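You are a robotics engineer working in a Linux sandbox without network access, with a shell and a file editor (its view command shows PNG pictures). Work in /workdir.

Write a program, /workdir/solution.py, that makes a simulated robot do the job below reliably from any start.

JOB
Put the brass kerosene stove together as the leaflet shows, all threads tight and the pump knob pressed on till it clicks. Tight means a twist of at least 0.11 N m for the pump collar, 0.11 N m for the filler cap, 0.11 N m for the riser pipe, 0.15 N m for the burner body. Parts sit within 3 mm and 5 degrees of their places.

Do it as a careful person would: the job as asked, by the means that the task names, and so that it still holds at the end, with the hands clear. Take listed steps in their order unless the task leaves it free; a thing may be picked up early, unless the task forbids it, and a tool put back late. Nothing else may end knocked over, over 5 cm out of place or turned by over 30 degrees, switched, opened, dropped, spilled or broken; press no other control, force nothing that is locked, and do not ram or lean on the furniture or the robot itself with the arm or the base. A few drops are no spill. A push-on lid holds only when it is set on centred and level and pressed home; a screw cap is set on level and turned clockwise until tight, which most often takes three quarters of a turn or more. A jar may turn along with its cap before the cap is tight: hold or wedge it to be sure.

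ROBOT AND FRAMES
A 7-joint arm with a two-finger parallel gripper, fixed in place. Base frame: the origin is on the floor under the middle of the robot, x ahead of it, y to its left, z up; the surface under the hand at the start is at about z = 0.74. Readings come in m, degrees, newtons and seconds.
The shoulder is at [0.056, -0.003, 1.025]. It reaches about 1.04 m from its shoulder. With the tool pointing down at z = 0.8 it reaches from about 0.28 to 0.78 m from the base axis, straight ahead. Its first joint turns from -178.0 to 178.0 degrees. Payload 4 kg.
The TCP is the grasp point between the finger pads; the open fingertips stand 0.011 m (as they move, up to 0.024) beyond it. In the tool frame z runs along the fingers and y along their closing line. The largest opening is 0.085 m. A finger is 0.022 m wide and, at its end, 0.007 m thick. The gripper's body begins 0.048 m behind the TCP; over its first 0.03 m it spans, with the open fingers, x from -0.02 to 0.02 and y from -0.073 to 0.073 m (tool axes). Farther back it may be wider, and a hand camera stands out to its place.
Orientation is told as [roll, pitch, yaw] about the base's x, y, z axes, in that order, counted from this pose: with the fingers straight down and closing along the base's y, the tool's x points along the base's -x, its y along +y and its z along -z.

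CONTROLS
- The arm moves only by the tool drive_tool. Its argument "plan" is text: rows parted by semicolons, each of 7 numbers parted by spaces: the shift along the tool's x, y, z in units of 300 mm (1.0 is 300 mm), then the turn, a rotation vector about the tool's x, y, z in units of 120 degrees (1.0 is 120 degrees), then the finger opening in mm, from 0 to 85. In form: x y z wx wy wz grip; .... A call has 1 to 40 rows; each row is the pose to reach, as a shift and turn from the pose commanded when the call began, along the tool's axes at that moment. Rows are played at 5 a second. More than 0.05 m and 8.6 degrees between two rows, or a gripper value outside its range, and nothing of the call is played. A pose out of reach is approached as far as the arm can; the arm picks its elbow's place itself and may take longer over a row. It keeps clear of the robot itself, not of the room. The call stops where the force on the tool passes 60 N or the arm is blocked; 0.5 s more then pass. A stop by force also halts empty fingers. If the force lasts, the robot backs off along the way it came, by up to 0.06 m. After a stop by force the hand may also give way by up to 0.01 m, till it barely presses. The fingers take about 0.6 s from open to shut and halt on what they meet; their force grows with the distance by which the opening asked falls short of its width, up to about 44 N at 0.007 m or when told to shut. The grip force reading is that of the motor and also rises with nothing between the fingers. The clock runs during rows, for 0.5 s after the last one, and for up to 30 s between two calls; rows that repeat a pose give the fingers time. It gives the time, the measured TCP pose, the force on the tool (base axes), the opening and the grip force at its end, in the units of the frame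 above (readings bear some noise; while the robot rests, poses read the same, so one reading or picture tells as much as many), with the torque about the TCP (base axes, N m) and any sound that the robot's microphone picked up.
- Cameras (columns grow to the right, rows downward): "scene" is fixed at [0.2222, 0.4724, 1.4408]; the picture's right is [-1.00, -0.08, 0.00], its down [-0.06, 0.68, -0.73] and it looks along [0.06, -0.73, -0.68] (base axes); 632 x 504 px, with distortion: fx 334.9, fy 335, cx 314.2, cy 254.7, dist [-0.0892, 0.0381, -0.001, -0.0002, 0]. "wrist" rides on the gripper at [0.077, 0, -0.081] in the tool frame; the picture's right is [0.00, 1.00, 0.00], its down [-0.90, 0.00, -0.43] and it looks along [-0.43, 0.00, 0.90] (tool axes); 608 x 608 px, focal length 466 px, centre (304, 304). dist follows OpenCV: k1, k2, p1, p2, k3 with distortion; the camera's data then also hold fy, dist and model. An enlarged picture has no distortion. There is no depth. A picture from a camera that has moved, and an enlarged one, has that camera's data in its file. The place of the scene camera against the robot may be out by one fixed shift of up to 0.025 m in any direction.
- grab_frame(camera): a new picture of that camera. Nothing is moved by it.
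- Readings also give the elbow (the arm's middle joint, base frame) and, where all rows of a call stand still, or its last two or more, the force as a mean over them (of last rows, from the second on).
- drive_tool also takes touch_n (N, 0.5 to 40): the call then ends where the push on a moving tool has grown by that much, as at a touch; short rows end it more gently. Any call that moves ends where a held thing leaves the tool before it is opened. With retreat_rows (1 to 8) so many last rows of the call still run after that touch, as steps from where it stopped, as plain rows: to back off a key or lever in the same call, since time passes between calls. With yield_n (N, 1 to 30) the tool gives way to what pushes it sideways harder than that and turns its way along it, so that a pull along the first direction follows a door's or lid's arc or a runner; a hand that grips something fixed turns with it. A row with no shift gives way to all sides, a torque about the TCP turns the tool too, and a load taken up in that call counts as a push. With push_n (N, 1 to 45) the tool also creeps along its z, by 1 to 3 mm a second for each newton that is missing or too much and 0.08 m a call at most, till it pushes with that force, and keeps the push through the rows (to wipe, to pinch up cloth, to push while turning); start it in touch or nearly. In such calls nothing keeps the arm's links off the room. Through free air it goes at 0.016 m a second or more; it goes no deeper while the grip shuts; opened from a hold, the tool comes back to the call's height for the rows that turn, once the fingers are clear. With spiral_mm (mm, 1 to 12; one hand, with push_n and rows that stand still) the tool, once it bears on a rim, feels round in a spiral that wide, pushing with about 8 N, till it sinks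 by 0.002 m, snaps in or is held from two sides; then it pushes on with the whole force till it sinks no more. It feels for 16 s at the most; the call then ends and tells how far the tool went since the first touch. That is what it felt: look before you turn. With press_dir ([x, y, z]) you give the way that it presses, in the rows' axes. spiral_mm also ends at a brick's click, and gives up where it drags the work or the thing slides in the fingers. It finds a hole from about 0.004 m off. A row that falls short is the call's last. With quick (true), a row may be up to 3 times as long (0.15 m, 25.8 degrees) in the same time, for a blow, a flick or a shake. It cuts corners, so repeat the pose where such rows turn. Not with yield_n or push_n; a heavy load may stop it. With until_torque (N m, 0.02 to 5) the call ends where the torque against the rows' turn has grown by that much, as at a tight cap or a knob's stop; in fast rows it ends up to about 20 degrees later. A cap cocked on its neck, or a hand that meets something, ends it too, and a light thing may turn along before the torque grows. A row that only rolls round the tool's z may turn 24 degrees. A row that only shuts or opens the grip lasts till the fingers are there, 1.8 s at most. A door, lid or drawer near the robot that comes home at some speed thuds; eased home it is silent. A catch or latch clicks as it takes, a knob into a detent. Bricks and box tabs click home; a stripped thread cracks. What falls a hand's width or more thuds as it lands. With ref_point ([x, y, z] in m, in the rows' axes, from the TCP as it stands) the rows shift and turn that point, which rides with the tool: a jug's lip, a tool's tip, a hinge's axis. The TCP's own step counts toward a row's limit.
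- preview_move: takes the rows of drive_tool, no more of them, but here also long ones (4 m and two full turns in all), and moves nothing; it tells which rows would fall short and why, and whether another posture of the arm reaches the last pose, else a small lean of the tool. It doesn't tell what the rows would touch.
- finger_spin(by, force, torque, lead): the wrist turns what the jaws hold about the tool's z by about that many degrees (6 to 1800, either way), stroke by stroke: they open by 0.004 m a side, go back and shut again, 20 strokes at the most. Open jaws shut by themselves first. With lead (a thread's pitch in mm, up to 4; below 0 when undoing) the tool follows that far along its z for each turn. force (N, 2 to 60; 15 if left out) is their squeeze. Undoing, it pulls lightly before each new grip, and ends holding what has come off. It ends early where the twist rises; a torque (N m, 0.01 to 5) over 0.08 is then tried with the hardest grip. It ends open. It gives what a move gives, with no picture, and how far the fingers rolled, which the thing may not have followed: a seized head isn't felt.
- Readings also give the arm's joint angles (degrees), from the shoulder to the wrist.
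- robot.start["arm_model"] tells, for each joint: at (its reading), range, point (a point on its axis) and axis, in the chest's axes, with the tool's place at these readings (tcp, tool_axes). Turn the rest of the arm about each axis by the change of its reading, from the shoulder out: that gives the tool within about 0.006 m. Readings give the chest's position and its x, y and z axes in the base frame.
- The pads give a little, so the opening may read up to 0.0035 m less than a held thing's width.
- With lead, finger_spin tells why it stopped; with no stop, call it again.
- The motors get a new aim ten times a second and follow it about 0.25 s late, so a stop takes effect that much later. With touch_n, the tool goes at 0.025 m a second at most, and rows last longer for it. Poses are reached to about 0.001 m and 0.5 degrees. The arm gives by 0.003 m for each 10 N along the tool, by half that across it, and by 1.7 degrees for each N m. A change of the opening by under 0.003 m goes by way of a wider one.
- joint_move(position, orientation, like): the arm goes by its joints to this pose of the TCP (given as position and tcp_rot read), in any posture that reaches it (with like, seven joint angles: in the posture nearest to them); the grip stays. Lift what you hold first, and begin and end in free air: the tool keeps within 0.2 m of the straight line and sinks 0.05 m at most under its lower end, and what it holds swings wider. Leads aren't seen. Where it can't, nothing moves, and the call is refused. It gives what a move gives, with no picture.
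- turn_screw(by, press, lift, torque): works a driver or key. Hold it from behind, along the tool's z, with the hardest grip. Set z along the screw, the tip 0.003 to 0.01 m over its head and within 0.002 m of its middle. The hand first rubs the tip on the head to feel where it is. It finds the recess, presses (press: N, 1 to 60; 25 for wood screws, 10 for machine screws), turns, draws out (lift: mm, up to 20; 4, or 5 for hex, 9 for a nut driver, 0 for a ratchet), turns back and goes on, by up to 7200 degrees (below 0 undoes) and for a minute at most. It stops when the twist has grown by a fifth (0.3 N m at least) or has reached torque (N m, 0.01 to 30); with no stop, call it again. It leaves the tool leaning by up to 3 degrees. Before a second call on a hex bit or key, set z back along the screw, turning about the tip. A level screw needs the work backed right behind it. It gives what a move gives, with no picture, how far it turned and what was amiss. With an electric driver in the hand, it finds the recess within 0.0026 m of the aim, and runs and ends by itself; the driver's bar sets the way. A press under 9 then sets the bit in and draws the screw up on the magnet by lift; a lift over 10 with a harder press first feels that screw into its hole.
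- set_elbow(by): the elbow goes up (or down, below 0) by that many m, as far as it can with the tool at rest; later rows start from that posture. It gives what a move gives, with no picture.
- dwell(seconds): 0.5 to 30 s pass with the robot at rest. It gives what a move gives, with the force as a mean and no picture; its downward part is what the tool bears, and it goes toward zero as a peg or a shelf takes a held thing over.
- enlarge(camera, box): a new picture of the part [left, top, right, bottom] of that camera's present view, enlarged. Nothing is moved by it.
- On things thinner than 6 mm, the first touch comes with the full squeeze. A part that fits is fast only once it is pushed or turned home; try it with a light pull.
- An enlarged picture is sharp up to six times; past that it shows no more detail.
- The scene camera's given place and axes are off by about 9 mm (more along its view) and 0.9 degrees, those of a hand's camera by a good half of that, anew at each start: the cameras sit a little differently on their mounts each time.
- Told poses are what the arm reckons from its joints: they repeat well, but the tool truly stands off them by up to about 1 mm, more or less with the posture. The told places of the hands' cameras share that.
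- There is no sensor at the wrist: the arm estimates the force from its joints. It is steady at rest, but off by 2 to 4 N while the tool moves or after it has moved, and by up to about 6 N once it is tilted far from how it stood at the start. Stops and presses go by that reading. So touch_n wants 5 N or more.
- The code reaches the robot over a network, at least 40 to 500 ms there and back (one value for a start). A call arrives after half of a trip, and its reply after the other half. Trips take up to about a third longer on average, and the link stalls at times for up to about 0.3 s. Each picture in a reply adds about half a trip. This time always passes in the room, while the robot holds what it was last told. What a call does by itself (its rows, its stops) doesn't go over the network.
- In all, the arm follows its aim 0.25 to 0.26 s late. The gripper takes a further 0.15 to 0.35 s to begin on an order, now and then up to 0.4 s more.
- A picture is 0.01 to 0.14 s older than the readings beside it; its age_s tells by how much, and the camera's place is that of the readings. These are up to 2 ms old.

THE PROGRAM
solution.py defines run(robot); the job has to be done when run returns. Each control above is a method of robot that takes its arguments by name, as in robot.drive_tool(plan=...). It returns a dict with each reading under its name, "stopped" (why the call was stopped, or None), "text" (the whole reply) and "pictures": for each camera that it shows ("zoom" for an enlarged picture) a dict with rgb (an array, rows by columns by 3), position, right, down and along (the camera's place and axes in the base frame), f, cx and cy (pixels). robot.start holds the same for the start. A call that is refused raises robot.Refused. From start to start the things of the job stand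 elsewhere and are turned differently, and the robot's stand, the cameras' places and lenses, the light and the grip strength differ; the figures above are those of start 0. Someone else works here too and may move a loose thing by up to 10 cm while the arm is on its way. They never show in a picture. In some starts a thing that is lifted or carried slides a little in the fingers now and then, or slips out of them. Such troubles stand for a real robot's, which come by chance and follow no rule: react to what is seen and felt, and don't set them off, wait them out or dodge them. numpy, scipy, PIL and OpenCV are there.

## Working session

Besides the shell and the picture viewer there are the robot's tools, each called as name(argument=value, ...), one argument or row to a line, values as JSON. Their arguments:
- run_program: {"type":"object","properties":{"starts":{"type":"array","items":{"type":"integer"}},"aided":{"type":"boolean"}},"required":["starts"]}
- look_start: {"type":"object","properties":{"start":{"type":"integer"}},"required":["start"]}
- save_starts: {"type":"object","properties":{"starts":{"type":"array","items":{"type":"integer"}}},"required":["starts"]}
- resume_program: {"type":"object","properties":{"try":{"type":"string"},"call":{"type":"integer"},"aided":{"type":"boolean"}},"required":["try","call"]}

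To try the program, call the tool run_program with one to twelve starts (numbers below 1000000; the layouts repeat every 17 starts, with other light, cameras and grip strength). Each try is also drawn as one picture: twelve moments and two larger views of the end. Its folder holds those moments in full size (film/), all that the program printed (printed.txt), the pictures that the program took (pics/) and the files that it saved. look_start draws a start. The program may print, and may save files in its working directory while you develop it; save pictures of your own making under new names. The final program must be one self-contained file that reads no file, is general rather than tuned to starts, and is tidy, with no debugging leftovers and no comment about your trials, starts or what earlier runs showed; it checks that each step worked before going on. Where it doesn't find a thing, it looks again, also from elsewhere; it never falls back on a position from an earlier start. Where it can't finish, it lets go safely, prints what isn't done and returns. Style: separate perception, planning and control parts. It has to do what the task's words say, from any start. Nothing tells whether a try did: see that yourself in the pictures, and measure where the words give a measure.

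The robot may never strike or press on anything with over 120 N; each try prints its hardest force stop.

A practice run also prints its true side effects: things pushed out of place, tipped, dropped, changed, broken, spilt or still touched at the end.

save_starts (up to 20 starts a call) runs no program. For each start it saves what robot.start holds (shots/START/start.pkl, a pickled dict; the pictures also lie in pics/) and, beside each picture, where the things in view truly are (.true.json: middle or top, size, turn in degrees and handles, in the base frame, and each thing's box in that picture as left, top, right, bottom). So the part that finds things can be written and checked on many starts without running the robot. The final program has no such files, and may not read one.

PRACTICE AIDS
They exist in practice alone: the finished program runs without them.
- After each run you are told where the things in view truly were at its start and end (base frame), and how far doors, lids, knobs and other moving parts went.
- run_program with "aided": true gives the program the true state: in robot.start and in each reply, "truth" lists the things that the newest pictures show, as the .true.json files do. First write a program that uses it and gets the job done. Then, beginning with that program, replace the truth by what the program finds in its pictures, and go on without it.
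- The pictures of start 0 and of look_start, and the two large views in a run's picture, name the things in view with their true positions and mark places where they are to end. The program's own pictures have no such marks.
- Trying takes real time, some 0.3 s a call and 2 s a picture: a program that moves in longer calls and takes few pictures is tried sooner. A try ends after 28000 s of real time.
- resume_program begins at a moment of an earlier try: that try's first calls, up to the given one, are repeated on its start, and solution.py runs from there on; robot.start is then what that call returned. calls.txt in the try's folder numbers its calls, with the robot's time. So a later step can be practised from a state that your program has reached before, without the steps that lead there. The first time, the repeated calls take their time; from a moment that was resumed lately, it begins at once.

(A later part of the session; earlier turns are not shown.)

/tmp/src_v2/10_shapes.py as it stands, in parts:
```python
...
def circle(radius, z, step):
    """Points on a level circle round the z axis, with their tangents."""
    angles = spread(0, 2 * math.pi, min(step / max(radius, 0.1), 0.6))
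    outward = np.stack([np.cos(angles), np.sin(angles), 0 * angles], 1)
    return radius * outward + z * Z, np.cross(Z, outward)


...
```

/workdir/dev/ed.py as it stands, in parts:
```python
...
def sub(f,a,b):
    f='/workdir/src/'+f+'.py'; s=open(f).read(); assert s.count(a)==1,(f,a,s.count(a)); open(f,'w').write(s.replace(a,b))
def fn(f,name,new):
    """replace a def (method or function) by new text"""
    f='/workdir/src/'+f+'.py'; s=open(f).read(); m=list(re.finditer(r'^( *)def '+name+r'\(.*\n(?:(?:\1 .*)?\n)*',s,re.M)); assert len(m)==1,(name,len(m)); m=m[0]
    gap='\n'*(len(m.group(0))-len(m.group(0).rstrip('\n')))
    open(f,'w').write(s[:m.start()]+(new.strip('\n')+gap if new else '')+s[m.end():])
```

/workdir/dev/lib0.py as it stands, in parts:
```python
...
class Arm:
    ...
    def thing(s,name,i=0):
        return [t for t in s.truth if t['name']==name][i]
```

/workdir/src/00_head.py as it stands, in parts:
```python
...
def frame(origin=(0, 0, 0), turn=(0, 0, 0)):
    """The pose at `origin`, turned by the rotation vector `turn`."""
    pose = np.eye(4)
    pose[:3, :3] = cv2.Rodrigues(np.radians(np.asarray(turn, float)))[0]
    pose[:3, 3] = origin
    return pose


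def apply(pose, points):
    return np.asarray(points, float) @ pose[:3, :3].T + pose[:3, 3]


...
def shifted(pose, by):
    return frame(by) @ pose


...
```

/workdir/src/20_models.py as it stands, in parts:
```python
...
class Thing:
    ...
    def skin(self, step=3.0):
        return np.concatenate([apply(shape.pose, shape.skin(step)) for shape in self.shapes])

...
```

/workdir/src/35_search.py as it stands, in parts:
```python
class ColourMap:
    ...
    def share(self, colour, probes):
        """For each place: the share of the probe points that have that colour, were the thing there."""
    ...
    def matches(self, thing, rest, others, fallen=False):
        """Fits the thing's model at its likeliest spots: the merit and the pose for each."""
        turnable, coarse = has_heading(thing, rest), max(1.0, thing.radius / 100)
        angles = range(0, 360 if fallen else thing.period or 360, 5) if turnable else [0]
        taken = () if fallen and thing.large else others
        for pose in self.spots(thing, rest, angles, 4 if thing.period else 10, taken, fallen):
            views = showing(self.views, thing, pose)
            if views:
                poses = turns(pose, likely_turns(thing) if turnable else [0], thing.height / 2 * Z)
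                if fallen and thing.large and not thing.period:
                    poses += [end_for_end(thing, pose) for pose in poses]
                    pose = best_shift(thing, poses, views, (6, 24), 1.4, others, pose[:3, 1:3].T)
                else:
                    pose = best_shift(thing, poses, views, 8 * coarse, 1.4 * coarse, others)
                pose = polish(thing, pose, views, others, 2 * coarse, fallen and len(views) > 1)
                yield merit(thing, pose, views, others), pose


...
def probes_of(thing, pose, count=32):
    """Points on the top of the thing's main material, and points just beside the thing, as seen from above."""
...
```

```bash
cd /workdir && cat src/40_plan.py src/50_control.py
```

```text
# ---------------------------------------------------------------------------- planning

SHOULDER = np.array([60.0, 0.0, 1025.0])
UPPER_ARM, FOREARM, HAND = 421, 314, 310
LENS, GAZE = np.array([77.0, 0.0, -81.0]), np.array([-0.43, 0.0, 0.9])
SURVEY_HEIGHT = 1150


def outward(point):
    return bearing(point - SHOULDER)


def posture(tool):
    """The joint angles that give the tool that pose with the elbow up."""
    def corner(a, b, opposite):
        return math.degrees(math.acos(np.clip((a * a + b * b - opposite ** 2) / (2 * a * b), -1, 1)))

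    wrist = apply(tool, -HAND * Z) - SHOULDER
    lift = angle_between(wrist, Z) - corner(UPPER_ARM, length(wrist), FOREARM)
    elbow = 180 - corner(UPPER_ARM, FOREARM, length(wrist))
    rest = inverse(frame(turn=bearing(wrist) * Z) @ frame(turn=(lift + elbow) * Y)) @ tool @ frame(turn=180 * Z)
    twist, bend, roll = Rotation.from_matrix(rest[:3, :3]).as_euler("ZYZ", degrees=True)
    return np.array([bearing(wrist), lift, 0, elbow, -twist, bend, -roll])


def tool_at(joints):
    pose = frame(SHOULDER)
    for twist, bend, link in zip(joints[0:6:2] * (1, -1, -1), joints[1:6:2], (UPPER_ARM, FOREARM, HAND)):
        pose = pose @ frame(turn=twist * Z) @ frame(turn=bend * Y) @ frame(link * Z)
    return pose @ frame(turn=(180 - joints[6]) * Z)


def within_reach(tool):
    joints = posture(tool)
    return 18 < joints[3] < 140 and abs(joints[4]) < 120 and 12 < joints[5] < 112 and abs(joints[6]) < 150


def clearance(tool, opening, obstacles):
    """The least gap between the hand and the obstacle points."""
    local = apply(inverse(tool), obstacles[length(obstacles - apply(tool, -100 * Z)) < 250])
    return min(block.distance(local).min(initial=99) for block in hand_blocks(opening))


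def survey_poses():
    rounds = ((380, 25, range(-60, 93, 38)), (580, 35, range(85, -56, -28)))
    return [at_height(hand_pose(SHOULDER + polar(radius, angle), angle, lean), SURVEY_HEIGHT)
            for radius, lean, angles in rounds for angle in angles]


def viewpoints(target, distance, rolls, obstacles):
    """For about each roll of the hand, if there is one: a free tool pose at which the camera looks at the target."""
    for roll in rolls:
        for share, lean in itertools.product((1, 0.6, 0.3), (0, 10, -10, 20, -20, 30, 40, 50)):
            tool = hand_pose(target, outward(target) + share * roll, lean) @ frame(-LENS - distance * GAZE)
            if within_reach(shifted(tool, 20 * Z)) and clearance(tool, 85, obstacles) > 30:
                yield tool
                break


def hold(part, heading, lean):
    """The tool's pose in the part's frame when it grips the part with that heading and that lean to its axis."""
    sine, cosine = math.sin(math.radians(lean)), math.cos(math.radians(lean))
    aside = 8 * sine if cosine > 0.3 else 0
    beyond = (part.depth - (11 - abs(aside)) * abs(sine)) / cosine if cosine > 0.3 else 5
    return hand_pose(part.grip, heading, lean) @ frame((aside, 0, min(beyond, part.depth) - fingertip(part.width)))


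def stances(part, pose):
    """The poses that look like that one and have the part's y axis level, for the fingers to close along it."""
    if 20 < tilt_of(pose) < 170:
        lying = frame(origin(pose), bearing(pose[:3, 2]) * Z) @ frame(turn=tilt_of(pose) * Y)
        return [lying, lying @ frame(turn=180 * Z)]
    return turns(upright(pose, part.grip) if tilt_of(pose) < 90 else pose, range(0, 360, part.period or 10))


def lowest(tool, blocks):
    return min(apply(tool, block.skin(400))[:, 2].min() for block in blocks)


def off_the_table(part, pose, grasp):
    """The grasp, drawn back as far as keeps the fingertips off the table with the part at that pose."""
    tool = pose @ grasp
    return inverse(pose) @ shifted(tool, max(0, TABLE + 1.5 - lowest(tool, finger_blocks(part.width))) * Z)


def hand_outline(opening, load=np.zeros((0, 3))):
    return np.concatenate([block.skin(400) for block in hand_blocks(opening)] + [load])


def safe_height(tool, outline, obstacles, berth=50):
    """The least height of the tool at which the outline passes over all that is within `berth` of it."""
    offsets = outline @ tool[:3, :3].T
    away = length(obstacles[:, :2] - tool[:2, 3]).astype(int)
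    tops = np.full(2000, TABLE + 30)
    np.maximum.at(tops, away.clip(0, 1999), obstacles[:, 2])
    return (np.maximum.accumulate(tops)[(length(offsets[:, :2]) + berth).astype(int)] - offsets[:, 2]).max() + 20


def ease(part, pose, grasp, opening, obstacles):
    """How well the hand gets at a part at that pose with that grasp, up to 1; zero or less where it doesn't."""
    tool = pose @ grasp
    lean = 180 - tilt_of(tool)
    if lean > 68 or not within_reach(tool) or lowest(tool, hand_blocks(opening)[4:]) < TABLE + 8:
        return 0
    outline = hand_outline(opening, apply(inverse(grasp), part.skin(20)))
    if not within_reach(at_height(tool, max(safe_height(tool, outline, obstacles), tool[2, 3] + part.entry + 35))):
        return 0
    gap = min(clearance(shifted(tool, rise * Z), opening, obstacles) for rise in (0, 25))
    return min(gap - 1, 7) / 7 * (1 - abs(posture(tool)[6]) / 400) * (1 - lean / 75)


def easiest(part, choices, obstacles):
    """The best of the (pose, grasp, opening) choices, with its ease in front."""
    return max(((ease(part, *choice, obstacles), *choice) for choice in choices), key=lambda rated: rated[0])


@dataclass
class Transfer:
    source: np.ndarray       # the part's pose where it is taken
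    target: np.ndarray       # and where it is set down
    grasp: np.ndarray        # the tool's pose in the part's frame
    opening: float           # of the fingers before they shut


def plan_transfer(part, targets, obstacles):
    """The easiest way to bring the part to one of the target poses, or None."""
    best, plan = 0, None
    for lean in sorted(range(-160, 161, 8), key=lambda angle: abs(angle - 1)):
        if best > max(0.1, 0.8 * (1 - abs(lean) / 90)):
            break
        for heading in (0, 180) if part.period else (0,):
            choices = [(pose, off_the_table(part, pose, hold(part, heading, lean)), part.width + slack)
                       for slack in (22, 12) for pose in stances(part, part.pose)]
            taking, source, grasp, opening = easiest(part, choices, obstacles)
            if taking <= best:
                continue
            choices = [(pose, off_the_table(part, pose, grasp), part.width + 12) for pose in targets]
            setting, target, grasp, _ = easiest(part, choices, obstacles)
            if setting <= best:
                continue
            outline = hand_outline(part.width, apply(inverse(grasp), part.skin(20)))
            way = route(source @ grasp, target @ grasp, posture(source @ grasp)[6], outline, obstacles)
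            if all(posture(tool)[3] > 8 for tool in way):
                best, plan = min(taking, setting), Transfer(source, target, grasp, opening)
    return plan


def free_place(places, obstacles):
    """A roomy spot within easy reach, between places where things have stood on the table."""
    def worth(spot):
        return min(length((obstacles - spot)[:, :2]).min(), 130) - abs(length((spot - SHOULDER)[:2]) - 460) / 4

    return max(((a + b) / 2 for a, b in itertools.combinations_with_replacement(places, 2)), key=worth)


def route(start, goal, wrist_angle, outline, obstacles):
    """Tool poses from start to goal: up, straight across over the things on the way, and down."""
    ends = start, goal
    rolls = [wrap(heading_of(end) - outward(origin(end))) for end in ends]
    rolls[0] = wrist_angle + wrap(rolls[0] - wrist_angle)
    leans = [frame(turn=-heading_of(end) * Z) @ shifted(end, -origin(end)) for end in ends]
    nearest = min(260, *(length((origin(end) - SHOULDER)[:2]) for end in ends))
    count = math.ceil(max(length(origin(goal) - origin(start)) / 20, abs(rolls[1] - rolls[0]) / 20, 1))
    poses = []
    for share in np.linspace(0, 1, count + 1):
        place = origin(blend(start, goal, share))
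        place += polar(max(0, nearest - length((place - SHOULDER)[:2])), outward(place))
        heading = outward(place) + rolls[0] + share * (rolls[1] - rolls[0])
        poses.append(frame(place, heading * Z) @ blend(*leans, share))
    heights = np.array([max(pose[2, 3], safe_height(pose, outline, obstacles)) for pose in poses])
    heights = np.minimum(np.maximum.accumulate(heights), np.maximum.accumulate(heights[::-1])[::-1])
    return [*map(at_height, poses, heights), goal]


# ---------------------------------------------------------------------------- control

class Trouble(Exception):
    """A step didn't go as planned."""


def paced(poses, step):
    """Poses along the path that lie at most `step` mm and 8 degrees apart."""
    ways = [inverse(a) @ b for a, b in itertools.pairwise(poses)]
    marks = np.cumsum([0] + [max(length(origin(way)) / step, length(turn_of(way)) / 8, 1e-6) for way in ways])
    places = np.interp(np.linspace(0, marks[-1], math.ceil(marks[-1]) + 1)[1:-1], marks, range(len(poses)))
    return [blend(poses[int(at)], poses[int(at) + 1], at % 1) for at in places] + [poses[-1]]


class Arm:
    """The robot's controls and readings, in mm and in the base frame."""
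    LEVEL = np.diag([-1.0, 1.0, -1.0])

    def __init__(self, robot):
        self.robot, self.opening, self.clicked, self.mount = robot, 85, False, np.eye(4)
        self.note(robot.start)
        self.first_view = View(robot.start["pictures"]["wrist"], self.mount, self.pose, self.width)

    def note(self, reply):
        self.pose = frame(1000 * np.array(reply["position"]))
        self.pose[:3, :3] = Rotation.from_euler("xyz", reply["tcp_rot"], degrees=True).as_matrix() @ self.LEVEL
        self.joints, self.width = np.array(reply["joint angles"], float), 1000 * reply["grip_width"]

    def call(self, control, **arguments):
        try:
            reply = getattr(self.robot, control)(**arguments)
        except self.robot.Refused as refusal:
            raise Trouble(f"the robot refused {control}: {refusal}") from refusal
        if "position" in reply:
            self.note(reply)
        self.clicked |= bool(re.search("^heard.*(snap|click)", reply["text"], re.MULTILINE))
        return reply

    def look(self, at=None):
        """A picture of the wrist camera, enlarged round the points `at` if they are given."""
        if at is None:
            picture = self.call("grab_frame", camera="wrist")["pictures"]["wrist"]
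        else:
            pixels = self.first_view.project(apply(self.first_view.tool @ inverse(self.pose), at))
            side = len(self.first_view.rgb)
            half = int(np.clip(np.ptp(pixels, axis=0).max() / 2 + 30, 70, side / 2))
            middle = ((pixels.min(0) + pixels.max(0)) / 2).clip(half, side - half).astype(int)
            box = np.concatenate([middle - half, middle + half]).tolist()
            picture = self.call("enlarge", camera="wrist", box=box)["pictures"]["zoom"]
        return View(picture, self.mount, self.pose, self.width)

    def drive(self, poses, **options):
        """Plays the poses as rows, until they end or a call is stopped; returns the last reply."""
        while True:
            ways = itertools.takewhile(lambda way: length(turn_of(way)) < 165, inverse(self.pose) @ poses[:40])
            rows = [(*origin(way) / 300, *turn_of(way) / 120, self.opening) for way in ways]
            reply = self.call("drive_tool", plan=";".join(" ".join(f"{x:.6f}" for x in row) for row in rows), **options)
            poses = poses[len(rows):]
            if reply["stopped"] or not poses:
                return reply

    def follow(self, *poses, step=40):
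        goal = poses[-1]
        reply = self.drive(paced([self.pose, *poses], step) + [goal])
        if not reply["stopped"] and 3 < length(origin(self.pose) - origin(goal)) < 20:
            reply = self.drive(paced([self.pose, goal], step) + [goal])
        if reply["stopped"] or length(origin(self.pose) - origin(goal)) > 6:
            raise Trouble(f"the hand didn't get there: {reply['stopped'] or 'out of reach'}")

    def settle(self, pose, point=(0, 0, 0)):
        """Takes out what that point of the tool's frame stands aside from its place at the pose."""
        for allowed in np.arange(0.5, 1.05, 0.1):
            miss = (apply(pose, point) - apply(self.pose, point)) * (1, 1, 0)
            if length(miss) > allowed:
                self.follow(shifted(self.pose, 0.5 * miss))

    def feel(self, *poses, step=1.5, force=7):
        """Goes slowly along the poses until something is touched; tells whether it was."""
        return bool(self.drive(paced([self.pose, *poses], step), touch_n=force)["stopped"])

    def spiral(self):
        """Feels round for the hole while pressing lightly down."""
        self.drive([self.pose] * 5, push_n=10, spiral_mm=3, press_dir=(-self.pose[2, :3]).tolist())

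    def spin(self, by, torque):
        """Screws until the twist rises or the turn is made: how far the fingers rolled, and whether it rose."""
        rolled = 0
        for _ in range(4):
            reply = self.call("finger_spin", by=math.copysign(min(abs(by) - rolled, 1800), by), force=20,
                              torque=torque, lead=math.copysign(PITCH, by))
            rolled += abs(reply.get("fingers rolled", 0))
            if reply["stopped"] or rolled > abs(by) - 10:
                break
        return rolled, "torque asked" in (reply["stopped"] or "")

    def grip(self, opening):
        self.opening = min(opening, 85)
        self.drive([self.pose])

    def swing(self, pose):
        """Goes by the joints, high in free air, to the pose with the elbow up."""
        start, end = self.joints, posture(pose)
        for joints in np.linspace(start, end, math.ceil(np.abs(end - start)[:6].max() / 45) + 1)[1:]:
            tool = tool_at(joints)
            angles = Rotation.from_matrix(tool[:3, :3] @ self.LEVEL).as_euler("xyz", degrees=True)
            reply = self.call("joint_move", position=(origin(tool) / 1000).tolist(), orientation=angles.tolist(),
                              like=joints.tolist())
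            if reply["stopped"]:
                raise Trouble(f"the arm was stopped: {reply['stopped']}")

    def raise_elbow(self):
        if abs(self.joints[2]) > 35:
            self.call("set_elbow", by=0.2)
```

```bash
cd /workdir && cat src/60_job.py
```

```text
# ---------------------------------------------------------------------------- the job

class Job:
    def __init__(self, robot):
        self.arm, self.scene = Arm(robot), Scene()
        self.held, self.in_hand = None, None    # the part between the fingers, and its pose in the tool's frame
        self.lost = set()

    # Getting about and looking.

    def travel(self, goal):
        arm = self.arm
        load = [apply(self.in_hand, self.held.skin(20))] if self.held else []
        outline = hand_outline(max(arm.width, arm.opening), *load)
        arm.raise_elbow()
        arm.follow(*route(arm.pose, goal, arm.joints[6], outline, self.scene.obstacles(self.held)),
                   step=25 if self.held else 40)
        arm.raise_elbow()

    def survey(self):
        """Pictures of the whole table from high above."""
        arm, poses, views = self.arm, survey_poses(), []
        arm.opening = 85
        if self.scene.known():
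            self.travel(min(poses, key=lambda pose: length(origin(pose) - origin(arm.pose))))
        else:
            arm.drive(paced([arm.pose, at_height(arm.pose, SURVEY_HEIGHT)], 40))
        for pose in poses:
            with contextlib.suppress(Trouble):
                arm.swing(pose)
                views.append(arm.look())
        return views

    def look_round(self, target, distance, rolls, at=None):
        views = []
        for pose in viewpoints(target, distance, rolls, self.scene.obstacles(self.held)):
            self.travel(pose)
            views.append(self.arm.look(at))
        return views

    def get_ready(self):
        """Finds the tank, calibrates the camera on it, and finds everything else."""
        scene, tank = self.scene, self.scene.tank
        views = self.survey()
        if not scene.find_tank(views):
            raise Trouble("the tank isn't to be seen")
        colours = ColourMap(views, tank.middle(), 560)
        for thing in (scene.leaflet, scene.block):
            scene.find(thing, colours)
        close = [*self.look_round(tank.middle(), 350, (-120, 0, 120)),
                 *self.look_round(tank.middle(), 240, (120, 0, -120))]
        if scene.calibrate(tank.pose, close) < 3:
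            raise Trouble("the tank isn't made out from close by")
        colours = ColourMap(views, tank.middle(), 560)
        for thing in scene.loose():
            scene.find(thing, colours)

    def search(self, thing):
        """Finds a thing anew: first round its last place, then all over the table."""
        scene, fallen = self.scene, thing in self.scene.parts
        if thing.pose is not None:
            place = np.array([*thing.middle()[:2], TABLE])
            views = self.look_round(place, 400, (-70, 0, 70))
            if views and scene.find(thing, ColourMap(views, place, 300), fallen):
                return
        if self.held or not scene.find(thing, ColourMap(self.survey(), scene.tank.middle(), 700), fallen):
            raise Trouble(f"the {thing.name} isn't to be seen")

    # Taking a part.

    def choose_transfer(self, part):
        """To its seat if that can be done in one go; else to the table, standing or at least lying better."""
        scene, obstacles = self.scene, self.scene.obstacles(part)
        if plan := plan_transfer(part, stances(part, scene.seat(part)), obstacles):
            return plan, True
        place = free_place(scene.places, obstacles) * (1, 1, 0)
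        standing, *others = (shifted(rest, place) for rest in part.rests())
        choices = [] if part.peg else [stances(part, standing)]
        for lying in others[:1]:
            headings = outward(place) + np.array([-120, -90, 90, 120])
            choices.append([pose for rest in turns(lying, headings, part.height / 2 * Z) for pose in stances(part, rest)])
        for targets in choices:
            if plan := plan_transfer(part, targets, obstacles):
                return plan, False
        raise Trouble(f"the hand can't get at the {part.name}")

    def approach(self, part):
        """Brings the open hand over the part and makes sure that it is there; returns what is planned for it."""
        arm, scene = self.arm, self.scene
        thing = scene.block if part in scene.pegged else part
        for again in range(4):
            if again or part.pose is None or part in self.lost:
                self.search(thing)
                self.lost.discard(part)
            plan, direct = self.choose_transfer(part)
            arm.opening, before = plan.opening, part.pose
            self.travel(shifted(plan.source @ plan.grasp, 50 * Z))
            if scene.track(thing, [arm.look(), arm.look(part.points())]):
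                change = part.pose @ inverse(before)
                plan.source = change @ plan.source
                return plan, direct
        raise Trouble(f"the {part.name} isn't where it seemed to be")

    def grasp(self, part, plan):
        arm, take = self.arm, plan.source @ plan.grasp
        arm.follow(shifted(take, 35 * Z), step=15)
        if arm.feel(take, step=4, force=10):
            raise Trouble(f"the fingers met something on their way to the {part.name}")
        arm.settle(take)
        arm.grip(0)
        if abs(arm.width - part.width + 1) > 3.2:
            raise Trouble(f"the fingers missed the {part.name}")
        self.held, self.in_hand = part, inverse(arm.pose) @ plan.source
        self.in_hand = shifted(self.in_hand, -apply(self.in_hand, part.grip)[1] * Y)
        if part in self.scene.pegged:
            self.scene.pegged.remove(part)
        arm.follow(shifted(arm.pose, 50 * Z), step=10)

    def fetch(self, part):
        """Takes the part so that it can go on its seat; returns the tool's pose for that."""
        for _ in range(4):
            plan, direct = self.approach(part)
            self.grasp(part, plan)
            if direct:
                return plan.target @ plan.grasp
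            self.set_down(plan.target @ plan.grasp)
        raise Trouble(f"the {part.name} won't stand up")

    def set_down(self, tool):
        self.travel(shifted(tool, 30 * Z))
        self.arm.feel(shifted(tool, -3 * Z))
        self.release()
        self.arm.follow(shifted(self.arm.pose, 45 * Z), step=15)

    def release(self):
        part, self.held = self.held, None
        part.pose = self.arm.pose @ self.in_hand
        self.arm.grip(part.width + 12)

    # Putting it on the stove.

    def tool_for(self, foot):
        """The tool pose, with about the present heading, that holds the part upright with its foot there."""
        pose = upright(self.arm.pose @ self.in_hand)
        if self.held.period:
            turn = turn_of(inverse(pose) @ self.scene.tank.pose)[2]
            pose = pose @ frame(turn=math.remainder(turn, self.held.period) * Z)
        return shifted(pose, foot - origin(pose)) @ inverse(self.in_hand)

    def aim(self, part, put):
        """Holds the part beside and above its seat and measures both. `put` is in the tank's frame."""
        arm, scene = self.arm, self.scene
        back = 0 if part.period else max(part.radius, 15)
        for again in range(3):
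            if again:
                self.search(scene.tank)
            tool = scene.tank.pose @ put
            self.travel(shifted(tool, polar(-back, heading_of(tool), part.entry + 35)))
            part.pose = arm.pose @ self.in_hand
            mouth = apply(scene.seat(part), circle(14, part.entry, 10)[0])
            wide, close = arm.look(), arm.look(np.concatenate([part.points(), mouth]))
            if not scene.track_held(part, close):
                raise Trouble(f"the {part.name} isn't made out between the fingers")
            self.in_hand = inverse(close.tool) @ part.pose
            if scene.track(scene.tank, [wide, close]):
                if part.on_rod:
                    scene.track_seated(scene.rod, [close])
                return
        raise Trouble("the tank isn't where it seemed to be")

    def lower(self, part):
        """Feels the part down onto its seat; tells whether it got there."""
        arm, home = self.arm, origin(self.scene.seat(part))
        rod = self.scene.rod
        mouth = apply(rod.pose, rod.height * Z) if part.on_rod else home + part.entry * Z
        halts = [mouth + 4 * Z] + [home + 14 * Z] * (part.entry > 40 and not part.slim)
        arm.follow(at_height(self.tool_for(mouth), arm.pose[2, 3]), step=15)
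        for halt, step in zip(halts, (4, 1.5)):
            tool = self.tool_for(halt)
            if arm.feel(at_height(arm.pose, tool[2, 3] + 12), tool, step=step):
                break
            arm.settle(tool, origin(self.in_hand))
        for again in range(3):
            if again:
                arm.spiral()
            if not arm.feel(shifted(arm.pose, -(self.gap(part) + 8) * Z)):
                return False
            if self.gap(part) < (8 if part.slim else 2.8) or part.clicks and arm.clicked:
                return True
        return False

    def gap(self, part):
        """How far the held part still is above where it comes to rest."""
        return (self.arm.pose @ self.in_hand - self.scene.seat(part))[2, 3] - THREAD_DEPTH * bool(part.twist)

    def insert(self, part, tool):
        arm, put = self.arm, inverse(self.scene.tank.pose) @ tool
        arm.clicked = False
        for _ in range(3):
            self.aim(part, put)
            if self.lower(part):
                return
            rest = arm.pose
            if arm.feel(shifted(rest, (part.entry + 20 - self.gap(part)) * Z), step=3, force=9):
                arm.feel(rest)
                return
        raise Trouble(f"the {part.name} doesn't go onto its seat")

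    def press_home(self, part):
        for force in (15, 25, 40):
            self.arm.feel(shifted(self.arm.pose, -15 * Z), force=force)
            if self.arm.clicked:
                return
        raise Trouble(f"the {part.name} didn't click")

    def tighten(self, part):
        """Screws the part down; a thread that binds early or never gets tight is undone again."""
        arm = self.arm
        tool = frame(origin(self.scene.seat(part)) + THREAD_DEPTH * Z) @ hold(part, heading_of(arm.pose), 0)
        arm.follow(tool, step=5)
        arm.settle(tool)
        rolled, tight = arm.spin(1800, part.twist)
        if not tight or rolled < 0.6 * 360 * THREAD_DEPTH / PITCH:
            arm.spin(-rolled - 120, 2 * part.twist)
            raise Trouble(f"the thread of the {part.name} didn't take")

    def inspect(self, part):
        arm, scene = self.arm, self.scene
        arm.follow(shifted(arm.pose, 45 * Z), step=15)
        if not (scene.track_seated(part, [arm.look(part.points())])
                or scene.track_seated(part, self.look_round(part.middle(), 230, (-60, 60), part.points()))):
            raise Trouble(f"the {part.name} isn't seen on its seat")
        scene.mounted.append(part)

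    def back_off(self, part):
        """Gets the hand empty and clear after a trouble."""
        arm, scene = self.arm, self.scene
        if self.held and arm.width > 2:
            place = free_place(scene.places, scene.obstacles(part))
            self.set_down(turned(self.tool_for(place), place, (outward(place) - outward(origin(arm.pose))) * Z))
        else:
            if self.held:
                self.release()
            arm.grip(part.width + 12)
            arm.drive(paced([arm.pose, shifted(arm.pose, 40 * Z)], 15))
        self.lost.add(part)

    def install(self, part):
        for _ in range(6):
            try:
                self.insert(part, self.fetch(part))
                if part.clicks:
                    self.press_home(part)
                self.release()
                if part.twist:
                    self.tighten(part)
                return self.inspect(part)
            except Trouble as trouble:
                print(trouble)
                self.back_off(part)
        raise Trouble(f"the {part.name} couldn't be put on")

    def withdraw(self):
        """Lowers whatever is still held until it rests, lets go, and lifts the hand clear."""
        arm = self.arm
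        if self.held:
            arm.feel(at_height(arm.pose, TABLE), step=4)
            self.release()
        arm.drive(paced([arm.pose, at_height(arm.pose, max(arm.pose[2, 3], TABLE + 330))], 20))


def run(robot):
    job = Job(robot)
    try:
        job.get_ready()
        for part in job.scene.parts:
            job.install(part)
        print("The stove is put together.")
    except Trouble as trouble:
        left = [part.name for part in job.scene.parts if part not in job.scene.mounted]
        print(f"Stopped, since {trouble}. Not put on: {', '.join(left)}.")
    finally:
        with contextlib.suppress(Trouble):
            job.withdraw()
```

```bash
cd /workdir && for f in dev/mk.py dev/hook.py dev/t.py dev/d3.py dev/d6.py dev/d4.py dev/x2.py dev/ed.py dev/p1.py; do echo "#### $f"; cat $f; done; ls dev runs | head -150
```

```text
#### dev/mk.py
"""mk.py [final] [state=runs/x/s0001.pkl] [only=a,b]"""
import sys,glob
A=dict(a.split('=') if '=' in a else (a,1) for a in sys.argv[1:])
s=''.join(open(f).read().rstrip('\n')+'\n\n\n' for f in sorted(glob.glob('/workdir/src/*.py'))).rstrip('\n')+'\n'
if 'final' not in A:
    s+=f"\nSTATE={open(A['state'],'rb').read().hex() if 'state' in A else ''!r}\nONLY={A['only'].split(',') if 'only' in A else []}\n"+open('/workdir/dev/hook.py').read()
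    if 'extra' in A: s+=open(A['extra']).read()
compile(s,'s','exec'); open('/workdir/solution.py','w').write(s)
#### dev/hook.py


# ======== development hook
import pickle,time,os,glob,traceback
np.set_printoptions(precision=1,suppress=True,linewidth=200)
class DEV: n=0; truth={}; views=[]; job=None; t0=time.time(); obs=[]
def log(*a):
    with open('log.txt','a') as f: print(DEV.n,*a,file=f)
_SKIP=('time','position','tcp_rot','ft_force','ft_torque','grip_width','gripper_force','joint angles','elbow','chest position','chest axes',"joints allow a turn about the tool's z of",'mean force')
_call=Arm.call
def call(self,control,**k):
    try: r=_call(self,control,**k)
    except Trouble as t: log('   !',str(t)[:150]); raise
    DEV.n+=1
    if r.get('truth'):
        for n in {t['name'] for t in r['truth']}:
            new=[t for t in r['truth'] if t['name']==n]; o=DEV.truth.get(n); DEV.truth[n]=new
            if o and n not in('idli plate','stove leg') and new[0]['foot_top_z'][0]<.75 and length(np.subtract(o[0]['centre'],new[0]['centre']))>.004: log('TRUE MOVE',n,o[0]['centre'],new[0]['centre'],'yaw',o[0]['yaw'],new[0]['yaw'],'tilt',new[0]['tilt'])
    if control not in('grab_frame','enlarge'):
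        ex=[l.replace('the force on the tool changed by as much as was asked','touch').split('; the commanded')[0] for l in r['text'].split('\n') if l.split(':')[0] not in _SKIP]
        log('   .',control[:5],{a:b for a,b in k.items() if a in('touch_n','push_n','spiral_mm','by')} or '',r.get('time'),origin(self.pose),np.array(r['tcp_rot']),'F',np.array(r['ft_force']),'w',round(self.width,1),'j',self.joints[[2,6]].round(),ex or '')
    return r
Arm.call=call
_look=Arm.look
def look(self,*a,**k):
    v=_look(self,*a,**k); v.n=DEV.n
    pickle.dump(dict(rgb=cv2.imencode('.png',v.rgb)[1],focal=v.focal,centre=v.centre,told=v.told,tool=v.tool,opening=v.opening,mount=v.mount.copy(),truth=dict(DEV.truth),state=state(DEV.job)),open(f'v{DEV.n:04d}.pkl','wb'))
    return v
Arm.look=look
def things(sc): return [sc.tank,sc.block,sc.leaflet,*sc.parts]
def state(job):
    sc=job.scene; ix=sc.parts.index
    return dict(poses=[t.pose for t in things(sc)],pegged=[ix(p) for p in sc.pegged],mounted=[ix(p) for p in sc.mounted],mount=job.arm.mount.copy(),seats=[p.seat for p in sc.parts],opening=job.arm.opening)
def restore(sc,s):
    for t,p in zip(things(sc),s['poses']): t.pose=p
    for t,p in zip(sc.parts[10:13],s['seats'][10:13]): t.seat=p
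    sc.pegged=[sc.parts[i] for i in s['pegged']]; sc.mounted=[sc.parts[i] for i in s['mounted']]
def err(t):
    T=DEV.truth.get({'tank':'stove tank'}.get(t.name,t.name))
    if not T or t.pose is None: return ''
    k=t.skin(); c=apply(t.pose,(k.min(0)+k.max(0))/2*((1,1,1) if t.period else (0,0,1)))
    b=min(T,key=lambda b:length(np.array(b['centre'])*1000-c))
    return f"err {c-np.array(b['centre'])*1000} tilt {angle_between(t.pose[:3,2],Z):.1f}/{b['tilt']}"
def spy(cls,name):
    f=getattr(cls,name)
    def g(self,*a,**k):
        t=a[0] if a and isinstance(a[0],Thing) else None; p0=None if t is None else t.pose; c=time.process_time()
        if cls is Job: log('>',name,t.name if t else '')
        try: r=f(self,*a,**k)
        except Trouble as e: log('TROUBLE in',name,e); raise
        if t is not None and t.pose is not None and cls is Scene:
            x=''
            V=[a[1]] if isinstance(a[1],View) else a[1]
            if isinstance(V,list) and V: x=f'sup {support(t,t.pose,V,self.known(t))[0]:.2f} v{[v.n for v in V]}'
            log(' <',name,t.name,r if np.size(r)<4 else '',origin(t.pose),'d',origin(t.pose)-origin(p0) if p0 is not None else '',x,err(t),f'{time.process_time()-c:.1f}s')
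        return r
    setattr(cls,name,g)
for _n in [n for n in vars(Scene) if n.startswith(('track','find'))]: spy(Scene,_n)
for _n in [n for n,f in vars(Job).items() if callable(f) and n[0]!='_' and n not in('travel','tool_for','install','gap')]: spy(Job,_n)
_init=Job.__init__
def init(self,robot): _init(self,robot); DEV.job=self
Job.__init__=init
_install=Job.install
def install(self,part,*a):
    if part in self.scene.mounted and DEV.n==0 or (ONLY and part.name not in ONLY): return
    pickle.dump(state(self),open(f's{DEV.n:04d}.pkl','wb')); log('=====',part.name,round(time.time()-DEV.t0))
    return _install(self,part,*a)
Job.install=install
_ready=Job.get_ready
def ready(self):
    if not STATE: _ready(self); log('mount',origin(self.arm.mount),turn_of(self.arm.mount)); return
    s=pickle.loads(bytes.fromhex(STATE)); restore(self.scene,s); self.arm.mount[:]=s['mount']; self.arm.opening=s['opening']
Job.get_ready=ready
_ainit=Arm.__init__
def ainit(self,robot):
    if 'wrist' not in (robot.start.get('pictures') or {}): robot.start['pictures']=robot.grab_frame(camera='wrist')['pictures']
    _ainit(self,robot)
Arm.__init__=ainit
_run=run
def run(robot):
    try: _run(robot)
    except Exception as e: DEV.job.arm.look(); robot.grab_frame(camera='scene'); print(repr(e)[:150],[(f.name,f.lineno) for f in traceback.extract_tb(e.__traceback__) if f.name!='g'][-3:])
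#### dev/t.py
import glob,sys,json,pickle,time,os
sys.path.append('/workdir/dev')
exec(''.join(open(f).read() for f in sorted(glob.glob('/workdir/src/*.py'))))
from sv import survey,truth
from mont import mont
np.set_printoptions(precision=2,suppress=True,linewidth=170)
def old(run,n,mount,kind=None):
    f=glob.glob(f'/workdir/runs/{run}_start9/pics/{n:03d}_*.png')[0]
    d=json.load(open(f.replace('.png','.json'))); d['rgb']=cv2.imread(f)[:,:,::-1].copy()
    s=[s for s in pickle.load(open(f'/workdir/runs/{run}_start9/shots.pkl','rb')) if np.allclose(s['pic']['position'],d['position'],atol=2e-4)]
    T=np.eye(4); w=85
    if s: T[:3,:3]=s[0]['R']; T[:3,3]=s[0]['p']*1000; w=s[0].get('w',.085)*1000
    return View(d,mount,T,w)
def draw(view,items,others=(),k=1,gamma=1.4,crop=False,spacing=5):
    im=(255*(view.rgb[:,:,::-1]/255.)**(1/gamma)).astype(np.uint8); im=cv2.resize(im,None,fx=k,fy=k,interpolation=cv2.INTER_CUBIC); U=[]
    for t,pose in items:
        p,_=visible_edges(t,pose,view,others,spacing)
        for u in (view.project(apply(pose,p))+.5)*k-.5:
            cv2.circle(im,tuple((u*16).round().astype(int)),14,(0,255,0),-1,cv2.LINE_AA,4); U.append(u)
    if crop and U:
        U=np.array(U); c=(U.min(0)+U.max(0))/2; h=int(np.ptp(U,axis=0).max()*0.6+8); im=cv2.getRectSubPix(im,(2*h,2*h),tuple(c.round()-.5))
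    return im
def corners(t,obs,shapes=None,R=2.0,zs=True,others=()):
    """obs: [(view,pose)]; best (r,z) per crease"""
    for si,sh in enumerate(t.shapes):
        if not isinstance(sh,Lathe) or (shapes and si not in shapes): continue
        out=[]
        for r,z in sh.creases:
            dr,dz=np.meshgrid(np.arange(-R,R+.01,.05),np.arange(-R*2,R*2+.01,.1) if zs else [0.]); dr=dr.ravel(); dz=dz.ravel(); sc=0; n=0
            for v,pose in obs:
                T=pose@sh.pose; p,tg=circle(r,z,r/10); w=apply(T,p); ok=v.shows(w)&~hidden_by(t.shapes,pose,w,origin(v.pose))
                if not ok.any(): continue
                p,tg=p[ok],tg[ok]; nn=edge_pixels(v,T,p,tg)[1]; o=np.cross(tg,Z)
                u=v.project(apply(T,p+o*dr[:,None,None]+Z*dz[:,None,None]))
                g=length(sample(v.smooth(1),u+nn*.7)-sample(v.smooth(1),u-nn*.7)); sc=sc+np.sqrt(g).sum(1); n+=len(p)
            if n: k=np.argmax(sc); out.append(f'({r:g},{z:g})->({r+dr[k]:.2f},{z+dz[k]:.1f}) {sc[k]/n:.2f}')
        print(t.name,si,' '.join(out))
def rd(run): return glob.glob(f'/workdir/runs/{run}')[0] if 'start' in run else glob.glob('/workdir/runs/%03d_start%s'%(int(run.split('_')[0]),run.split('_')[1]))[0]
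def load(run,n,mount=None):
    d=pickle.load(open(f'{rd(run)}/v{n:04d}.pkl','rb')); v=View.__new__(View)
    v.rgb=cv2.imdecode(d['rgb'],1); v.log=np.log(v.rgb.astype(np.float32)+8); v.cache={}; v.n=n
    for k in ('focal','centre','told','tool','opening','mount','truth','state'): setattr(v,k,d[k])
    if mount is not None: v.mount=mount
    return v
def scene_of(v):
    sc=Scene(); s=v.state
    for t,p in zip([sc.tank,sc.block,sc.leaflet,*sc.parts],s['poses']): t.pose=p
    for t,p in zip(sc.parts[10:13],s['seats'][10:13]): t.seat=p
    sc.pegged=[sc.parts[i] for i in s['pegged']]; sc.mounted=[sc.parts[i] for i in s['mounted']]
    return sc
def true_pose(v,t):
    k=t.skin(); c=apply(t.pose,(k.min(0)+k.max(0))/2*((1,1,1) if t.period else (0,0,1)))
    b=min(v.truth[{'tank':'stove tank'}.get(t.name,t.name)],key=lambda b:length(np.array(b['centre'])*1000-c))
    return shifted(t.pose,np.array(b['centre'])*1000-c)
def show(ims,cols=2,size=600):
    ims=[cv2.resize(i,(size,size),interpolation=cv2.INTER_AREA) for i in ims]; ims+=[ims[0]*0]*(-len(ims)%cols)
    cv2.imwrite('/workdir/view/a.png',np.vstack([np.hstack(ims[i:i+cols]) for i in range(0,len(ims),cols)]))
#### dev/d3.py
"""replay the search for dropped parts"""
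exec(open('/workdir/dev/t.py').read())
sel=os.environ.get('SEL','').split()
for d in sum([sorted(glob.glob('runs/%03d_start%s'%(int(a.split('_')[0]),a.split('_')[1]))) for a in sys.argv[1:]],[]):
    for o in pickle.load(open(d+'/drops.pkl','rb')):
        key=f"{d[14:]}:{o['index']}"
        if not o['near'] or (sel and key not in sel): continue
        if not sel and o['truth']['tilt']==0 and o['truth']['foot_top_z'][0]<.75 : continue
        far=[load(d[5:],n) for n in o['far']]; near=[load(d[5:],n) for n in o['near']]; sc=scene_of(far[0]); p=sc.parts[o['index']]
        for i in range(o['index']):
            if os.path.exists(f'{d}/fit{i}.pkl'): sc.parts[i].pose=pickle.load(open(f'{d}/fit{i}.pkl','rb'))
        ot=sc.known(p); t0=time.time()
        S=sc.suspects(p,ColourMap(far,np.array([*o['at'][:2],TABLE]),300)); t1=time.time()
        D=[length(p.middle(s)-o['c']) for s in S]; k=next((i for i,x in enumerate(D) if x<(25 if p.period else 12)),None)
        out=f"{key} {p.name} t{o['truth']['tilt']} z{o['c'][2]-740:.0f}: rank {k} merits {[round(float(merit(p,s,showing(far,p,s) or far,ot)),2) for s in S[:3]]} {t1-t0:.0f}s"
        g=S[k] if k is not None else frame(o['c']-p.height/2*Z)
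        p.pose=fit_freely(p,g,near,ot); out+=' COINC'*int(coincides(p,p.pose,sc.obstacles(p))); out+=f" | t{tilt_of(g):.0f}>{tilt_of(p.pose):.0f} err {(p.middle()-o['c']).round()} m {merit(p,p.pose,near,ot):.2f}/{support(p,p.pose,near,ot)[0]:.2f} {time.time()-t1:.0f}s"
        print(out,flush=True)
        if support(p,p.pose,near,ot)>.35: pickle.dump(p.pose,open(f"{d}/fit{o['index']}.pkl",'wb'))
#### dev/d6.py
exec(open('/workdir/dev/t.py').read())
I=[]
for a in sys.argv[1:]:
    k,i=a.split(':'); d=f'runs/026_start{k}'; o=[o for o in pickle.load(open(d+'/drops.pkl','rb')) if o['index']==int(i)][0]
    far=[load(d[5:],n) for n in o['far']]; sc=scene_of(far[0]); p=sc.parts[int(i)]; ot=sc.known(p); cm=ColourMap(far,np.array([*o['at'][:2],TABLE]),300)
    sp=list(cm.spots(p,p.rests()[1],range(0,360,5),10,(),True)); print(a,[round(length(p.middle(s)-o['c'])) for s in sp])
    M=list(cm.matches(p,p.rests()[1],ot,True)); print([(round(length(p.middle(s)-o['c'])),round(float(m),2),round(float(support(p,s,far,ot)[0]),2)) for m,s in M])
    I.append(draw(far[1],[(p,s) for m,s in M],spacing=3))
show(I,3,500)
#### dev/d4.py
exec(open('/workdir/dev/t.py').read())
I=[]
for a in sys.argv[1:]:
    k,i=a.split(':'); d=f'runs/026_start{k}'; o=[o for o in pickle.load(open(d+'/drops.pkl','rb')) if o['index']==int(i)][0]
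    near=[load(d[5:],n) for n in o['near']]; sc=scene_of(near[0]); p=sc.parts[int(i)]; s,T=polish(p,pickle.load(open(f'{d}/fit{i}.pkl','rb')),near,sc.known(p),1,True)
    print(a,round(float(s),2),end=' '); corners(p,[(v,T) for v in near],R=1.5); I.append(draw(near[len(near)//2],[(p,T)],crop=True,k=2,spacing=6))
show(I,4,400)
#### dev/x2.py

# drop experiment: every part is let go at a random moment of its carry; pictures of where it ends
import random
def _run(robot):
    job=Job(robot); job.get_ready(); arm,sc=job.arm,job.scene; out=[]
    for part in sc.parts:
        try:
            plan,direct=job.approach(part); job.grasp(part,plan)
            tool=plan.target@plan.grasp; goal=shifted(tool,polar(-(0 if part.period else max(part.radius,15)),heading_of(tool),part.entry+35))
            outline=hand_outline(arm.width,apply(job.in_hand,part.skin(20)))
            P=paced([arm.pose,*route(arm.pose,goal,arm.joints[6],outline,sc.obstacles(part))],25)[:36]; k=random.randrange(len(P)); n=len(P); P=(P+[P[-1]]*4)[:k+4]
            rows=[(*origin(w)/300,*turn_of(w)/120,0 if i<k else part.width+10) for i,w in enumerate(inverse(arm.pose)@P)]
            arm.call('drive_tool',plan=';'.join(' '.join(f'{x:.6f}' for x in r) for r in rows))
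        except Trouble as e: log('NOTE',e); k=n=-1
        if not job.held: arm.grip(85); arm.drive(paced([arm.pose,shifted(arm.pose,60*Z)],15)); continue
        job.release(); at=part.middle(); part.pose=None; arm.grip(85)
        place=np.array([*at[:2],TABLE]); DEV.truth.pop(part.name,None); seen=[]
        try:
            far=job.look_round(place,400,(-70,0,70))
            def cands():
                T=DEV.truth.get(part.name,[]); known=[p.middle() for p in sc.parts if p.pose is not None and p.name==part.name]+[o['c'] for o in out if o['name']==part.name and o['c'] is not None]
                return [t for t in T if all(length(np.array(t['centre'])*1000-m)>12 for m in known)]
            if not cands(): arm.call('grab_frame',camera='scene')
            T=cands(); c=np.array(T[0]['centre'])*1000 if T else None; near=[]
            if T and c[2]>700: near=job.look_round(c,260,(-70,0,70),c+(part.extent+10)*np.r_[np.eye(3),-np.eye(3)])
        except Trouble as e: log('NOTE',e); continue
        T=cands() or T; c2=np.array(T[0]['centre'])*1000 if T else None
        out.append(dict(name=part.name,index=sc.parts.index(part),at=at,c=c2,c0=c,truth=T[0] if T else None,far=[v.n for v in far],near=[v.n for v in near],k=k,n=n,tank=origin(sc.tank.pose)))
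        pickle.dump(out,open('drops.pkl','wb'))
#### dev/ed.py
import re
def sub(f,a,b):
    f='/workdir/src/'+f+'.py'; s=open(f).read(); assert s.count(a)==1,(f,a,s.count(a)); open(f,'w').write(s.replace(a,b))
def fn(f,name,new):
    """replace a def (method or function) by new text"""
    f='/workdir/src/'+f+'.py'; s=open(f).read(); m=list(re.finditer(r'^( *)def '+name+r'\(.*\n(?:(?:\1 .*)?\n)*',s,re.M)); assert len(m)==1,(name,len(m)); m=m[0]
    gap='\n'*(len(m.group(0))-len(m.group(0).rstrip('\n')))
    open(f,'w').write(s[:m.start()]+(new.strip('\n')+gap if new else '')+s[m.end():])
#### dev/p1.py
exec(open('/workdir/dev/t.py').read())
for k in map(int,sys.argv[1:]):
    sc=Scene(); f=f'dev/cal/scene{k}.pkl'; TH=[sc.tank,sc.block,sc.leaflet,*sc.parts]
    for t,p in zip(TH,pickle.load(open(f,'rb'))): t.pose=p
    out=''; t0=time.time()
    for p in sc.parts:
        if p.pose is not None:
            ob=sc.obstacles(p); pl=plan_transfer(p,stances(p,sc.seat(p)),ob)
            if pl is None: out+=f' {p.name}:NONE{origin(p.pose)[:2].round()}'
            else:
                a,b=pl.source@pl.grasp,pl.target@pl.grasp
                l=angle_between(a[:3,2],-Z); c=clearance(a,pl.opening,ob),clearance(b,p.width+12,ob)
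                if l>1 or min(c)<6: out+=f' {p.name.split()[0][0]}{p.name.split()[1][:3]}:L{l:.0f},c{c[0]:.0f}/{c[1]:.0f}'
        else: out+=f' {p.name}?'
        p.pose=sc.seat(p)
    print(k,'tank r',round(length((origin(sc.tank.pose)-SHOULDER)[:2])),out,round(time.time()-t0),flush=True)
dev:
M9.npy
a1.py
a2.py
a3.py
a4.py
a5.py
cal
cal9.npy
d1.py
d2.py
d3.py
d4.py
d5.py
d6.py
e1.py
e2.py
e3.py
e3lib.py
e4.py
e5.py
e6.py
e7.py
e8.py
ed.py
ev.py
g0.py
g1.py
g2.py
g3.py
h1.py
hook.py
l1.py
l2.py
l3.py
lg.sh
lib0.py
mk.py
mont.py
overview.py
p1.py
sv.py
t.py
v.py
x1.py
x2.py

runs:
002_start1
003_start9
004_start9
005_start9
006_start9
007_start9
008_start9
009_start9
010_start9
011_start9
012_start9
013_start9
014_start170
014_start171
014_start172
014_start173
015_start170
015_start171
015_start172
015_start173
015_start174
015_start175
015_start176
015_start177
015_start178
016_start179
016_start180
016_start181
016_start182
016_start183
016_start184
016_start185
016_start186
017_start0
017_start6
018_start0
019_start0
019_start6
020_start6
021_start6
022_start6
023_start6
024_start1
024_start2
024_start4
024_start5
024_start7
024_start8
025_start0
025_start13
025_start3
025_start4
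025_start5
025_start9
026_start1
026_start10
026_start11
026_start2
026_start6
026_start7
```

```bash
cd /workdir && export OMP_NUM_THREADS=1 && cat > /tmp/e.py <<'EOF'
import sys; sys.path.append('/workdir/dev')
from ed import *
fn('35_search','spots','''
    def spots(self, thing, rest, angles, count, taken=(), grounds=("red",)):
        """The likeliest poses: where the thing's colour lies in its shape, with those of the grounds round it."""
        on, beside = probes_of(thing, rest)
        colour, headings = thing.shapes[0].colour, [frame(turn=angle * Z) for angle in angles]

        def set_off(probes):
            return np.minimum(sum(self.share(ground, probes) for ground in grounds if ground != colour), 1)

        scores = np.array([self.share(colour, apply(turn, on)) * set_off(apply(turn, beside)) for turn in headings])
        best = scores.max(0)
        for other in taken:
            cells = (apply(other.pose, other.skin())[:, :2] - self.places[0, 0, :2]) / self.CELL
            cv2.fillConvexPoly(best, cv2.convexHull(cells.round().astype(np.int32)), 0)
        for _ in range(count):
            cell = np.unravel_index(best.argmax(), best.shape)
            if best[cell] < 0.08:
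                return
            yield shifted(headings[scores[:, cell[0], cell[1]].argmax()] @ rest, self.places[cell])
            cv2.circle(best, cell[::-1], 6, 0, -1)
''')
sub('35_search','''        taken = () if fallen and thing.large else others
        for pose in self.spots(thing, rest, angles, 4 if thing.period else 10, taken, fallen):
''','''        taken = [other for other in others if other.name == "leaflet" or not (fallen and thing.large)]
        grounds = ("red", "brass", "wood") if fallen else ("red",)
        for pose in self.spots(thing, rest, angles, 4 if thing.period else 10, taken, grounds):
''')
EOF
python3 /tmp/e.py; (python3 dev/d3.py 26_1 26_2 26_7 > /tmp/a.txt 2>&1 &  python3 dev/d3.py 26_11 26_6 26_10 > /tmp/b.txt 2>&1; wait); cat /tmp/a.txt /tmp/b.txt
```

```text
Still running in the background as job /tmp/bash_jobs.1000/be063f58c430 (pid 5143).
```

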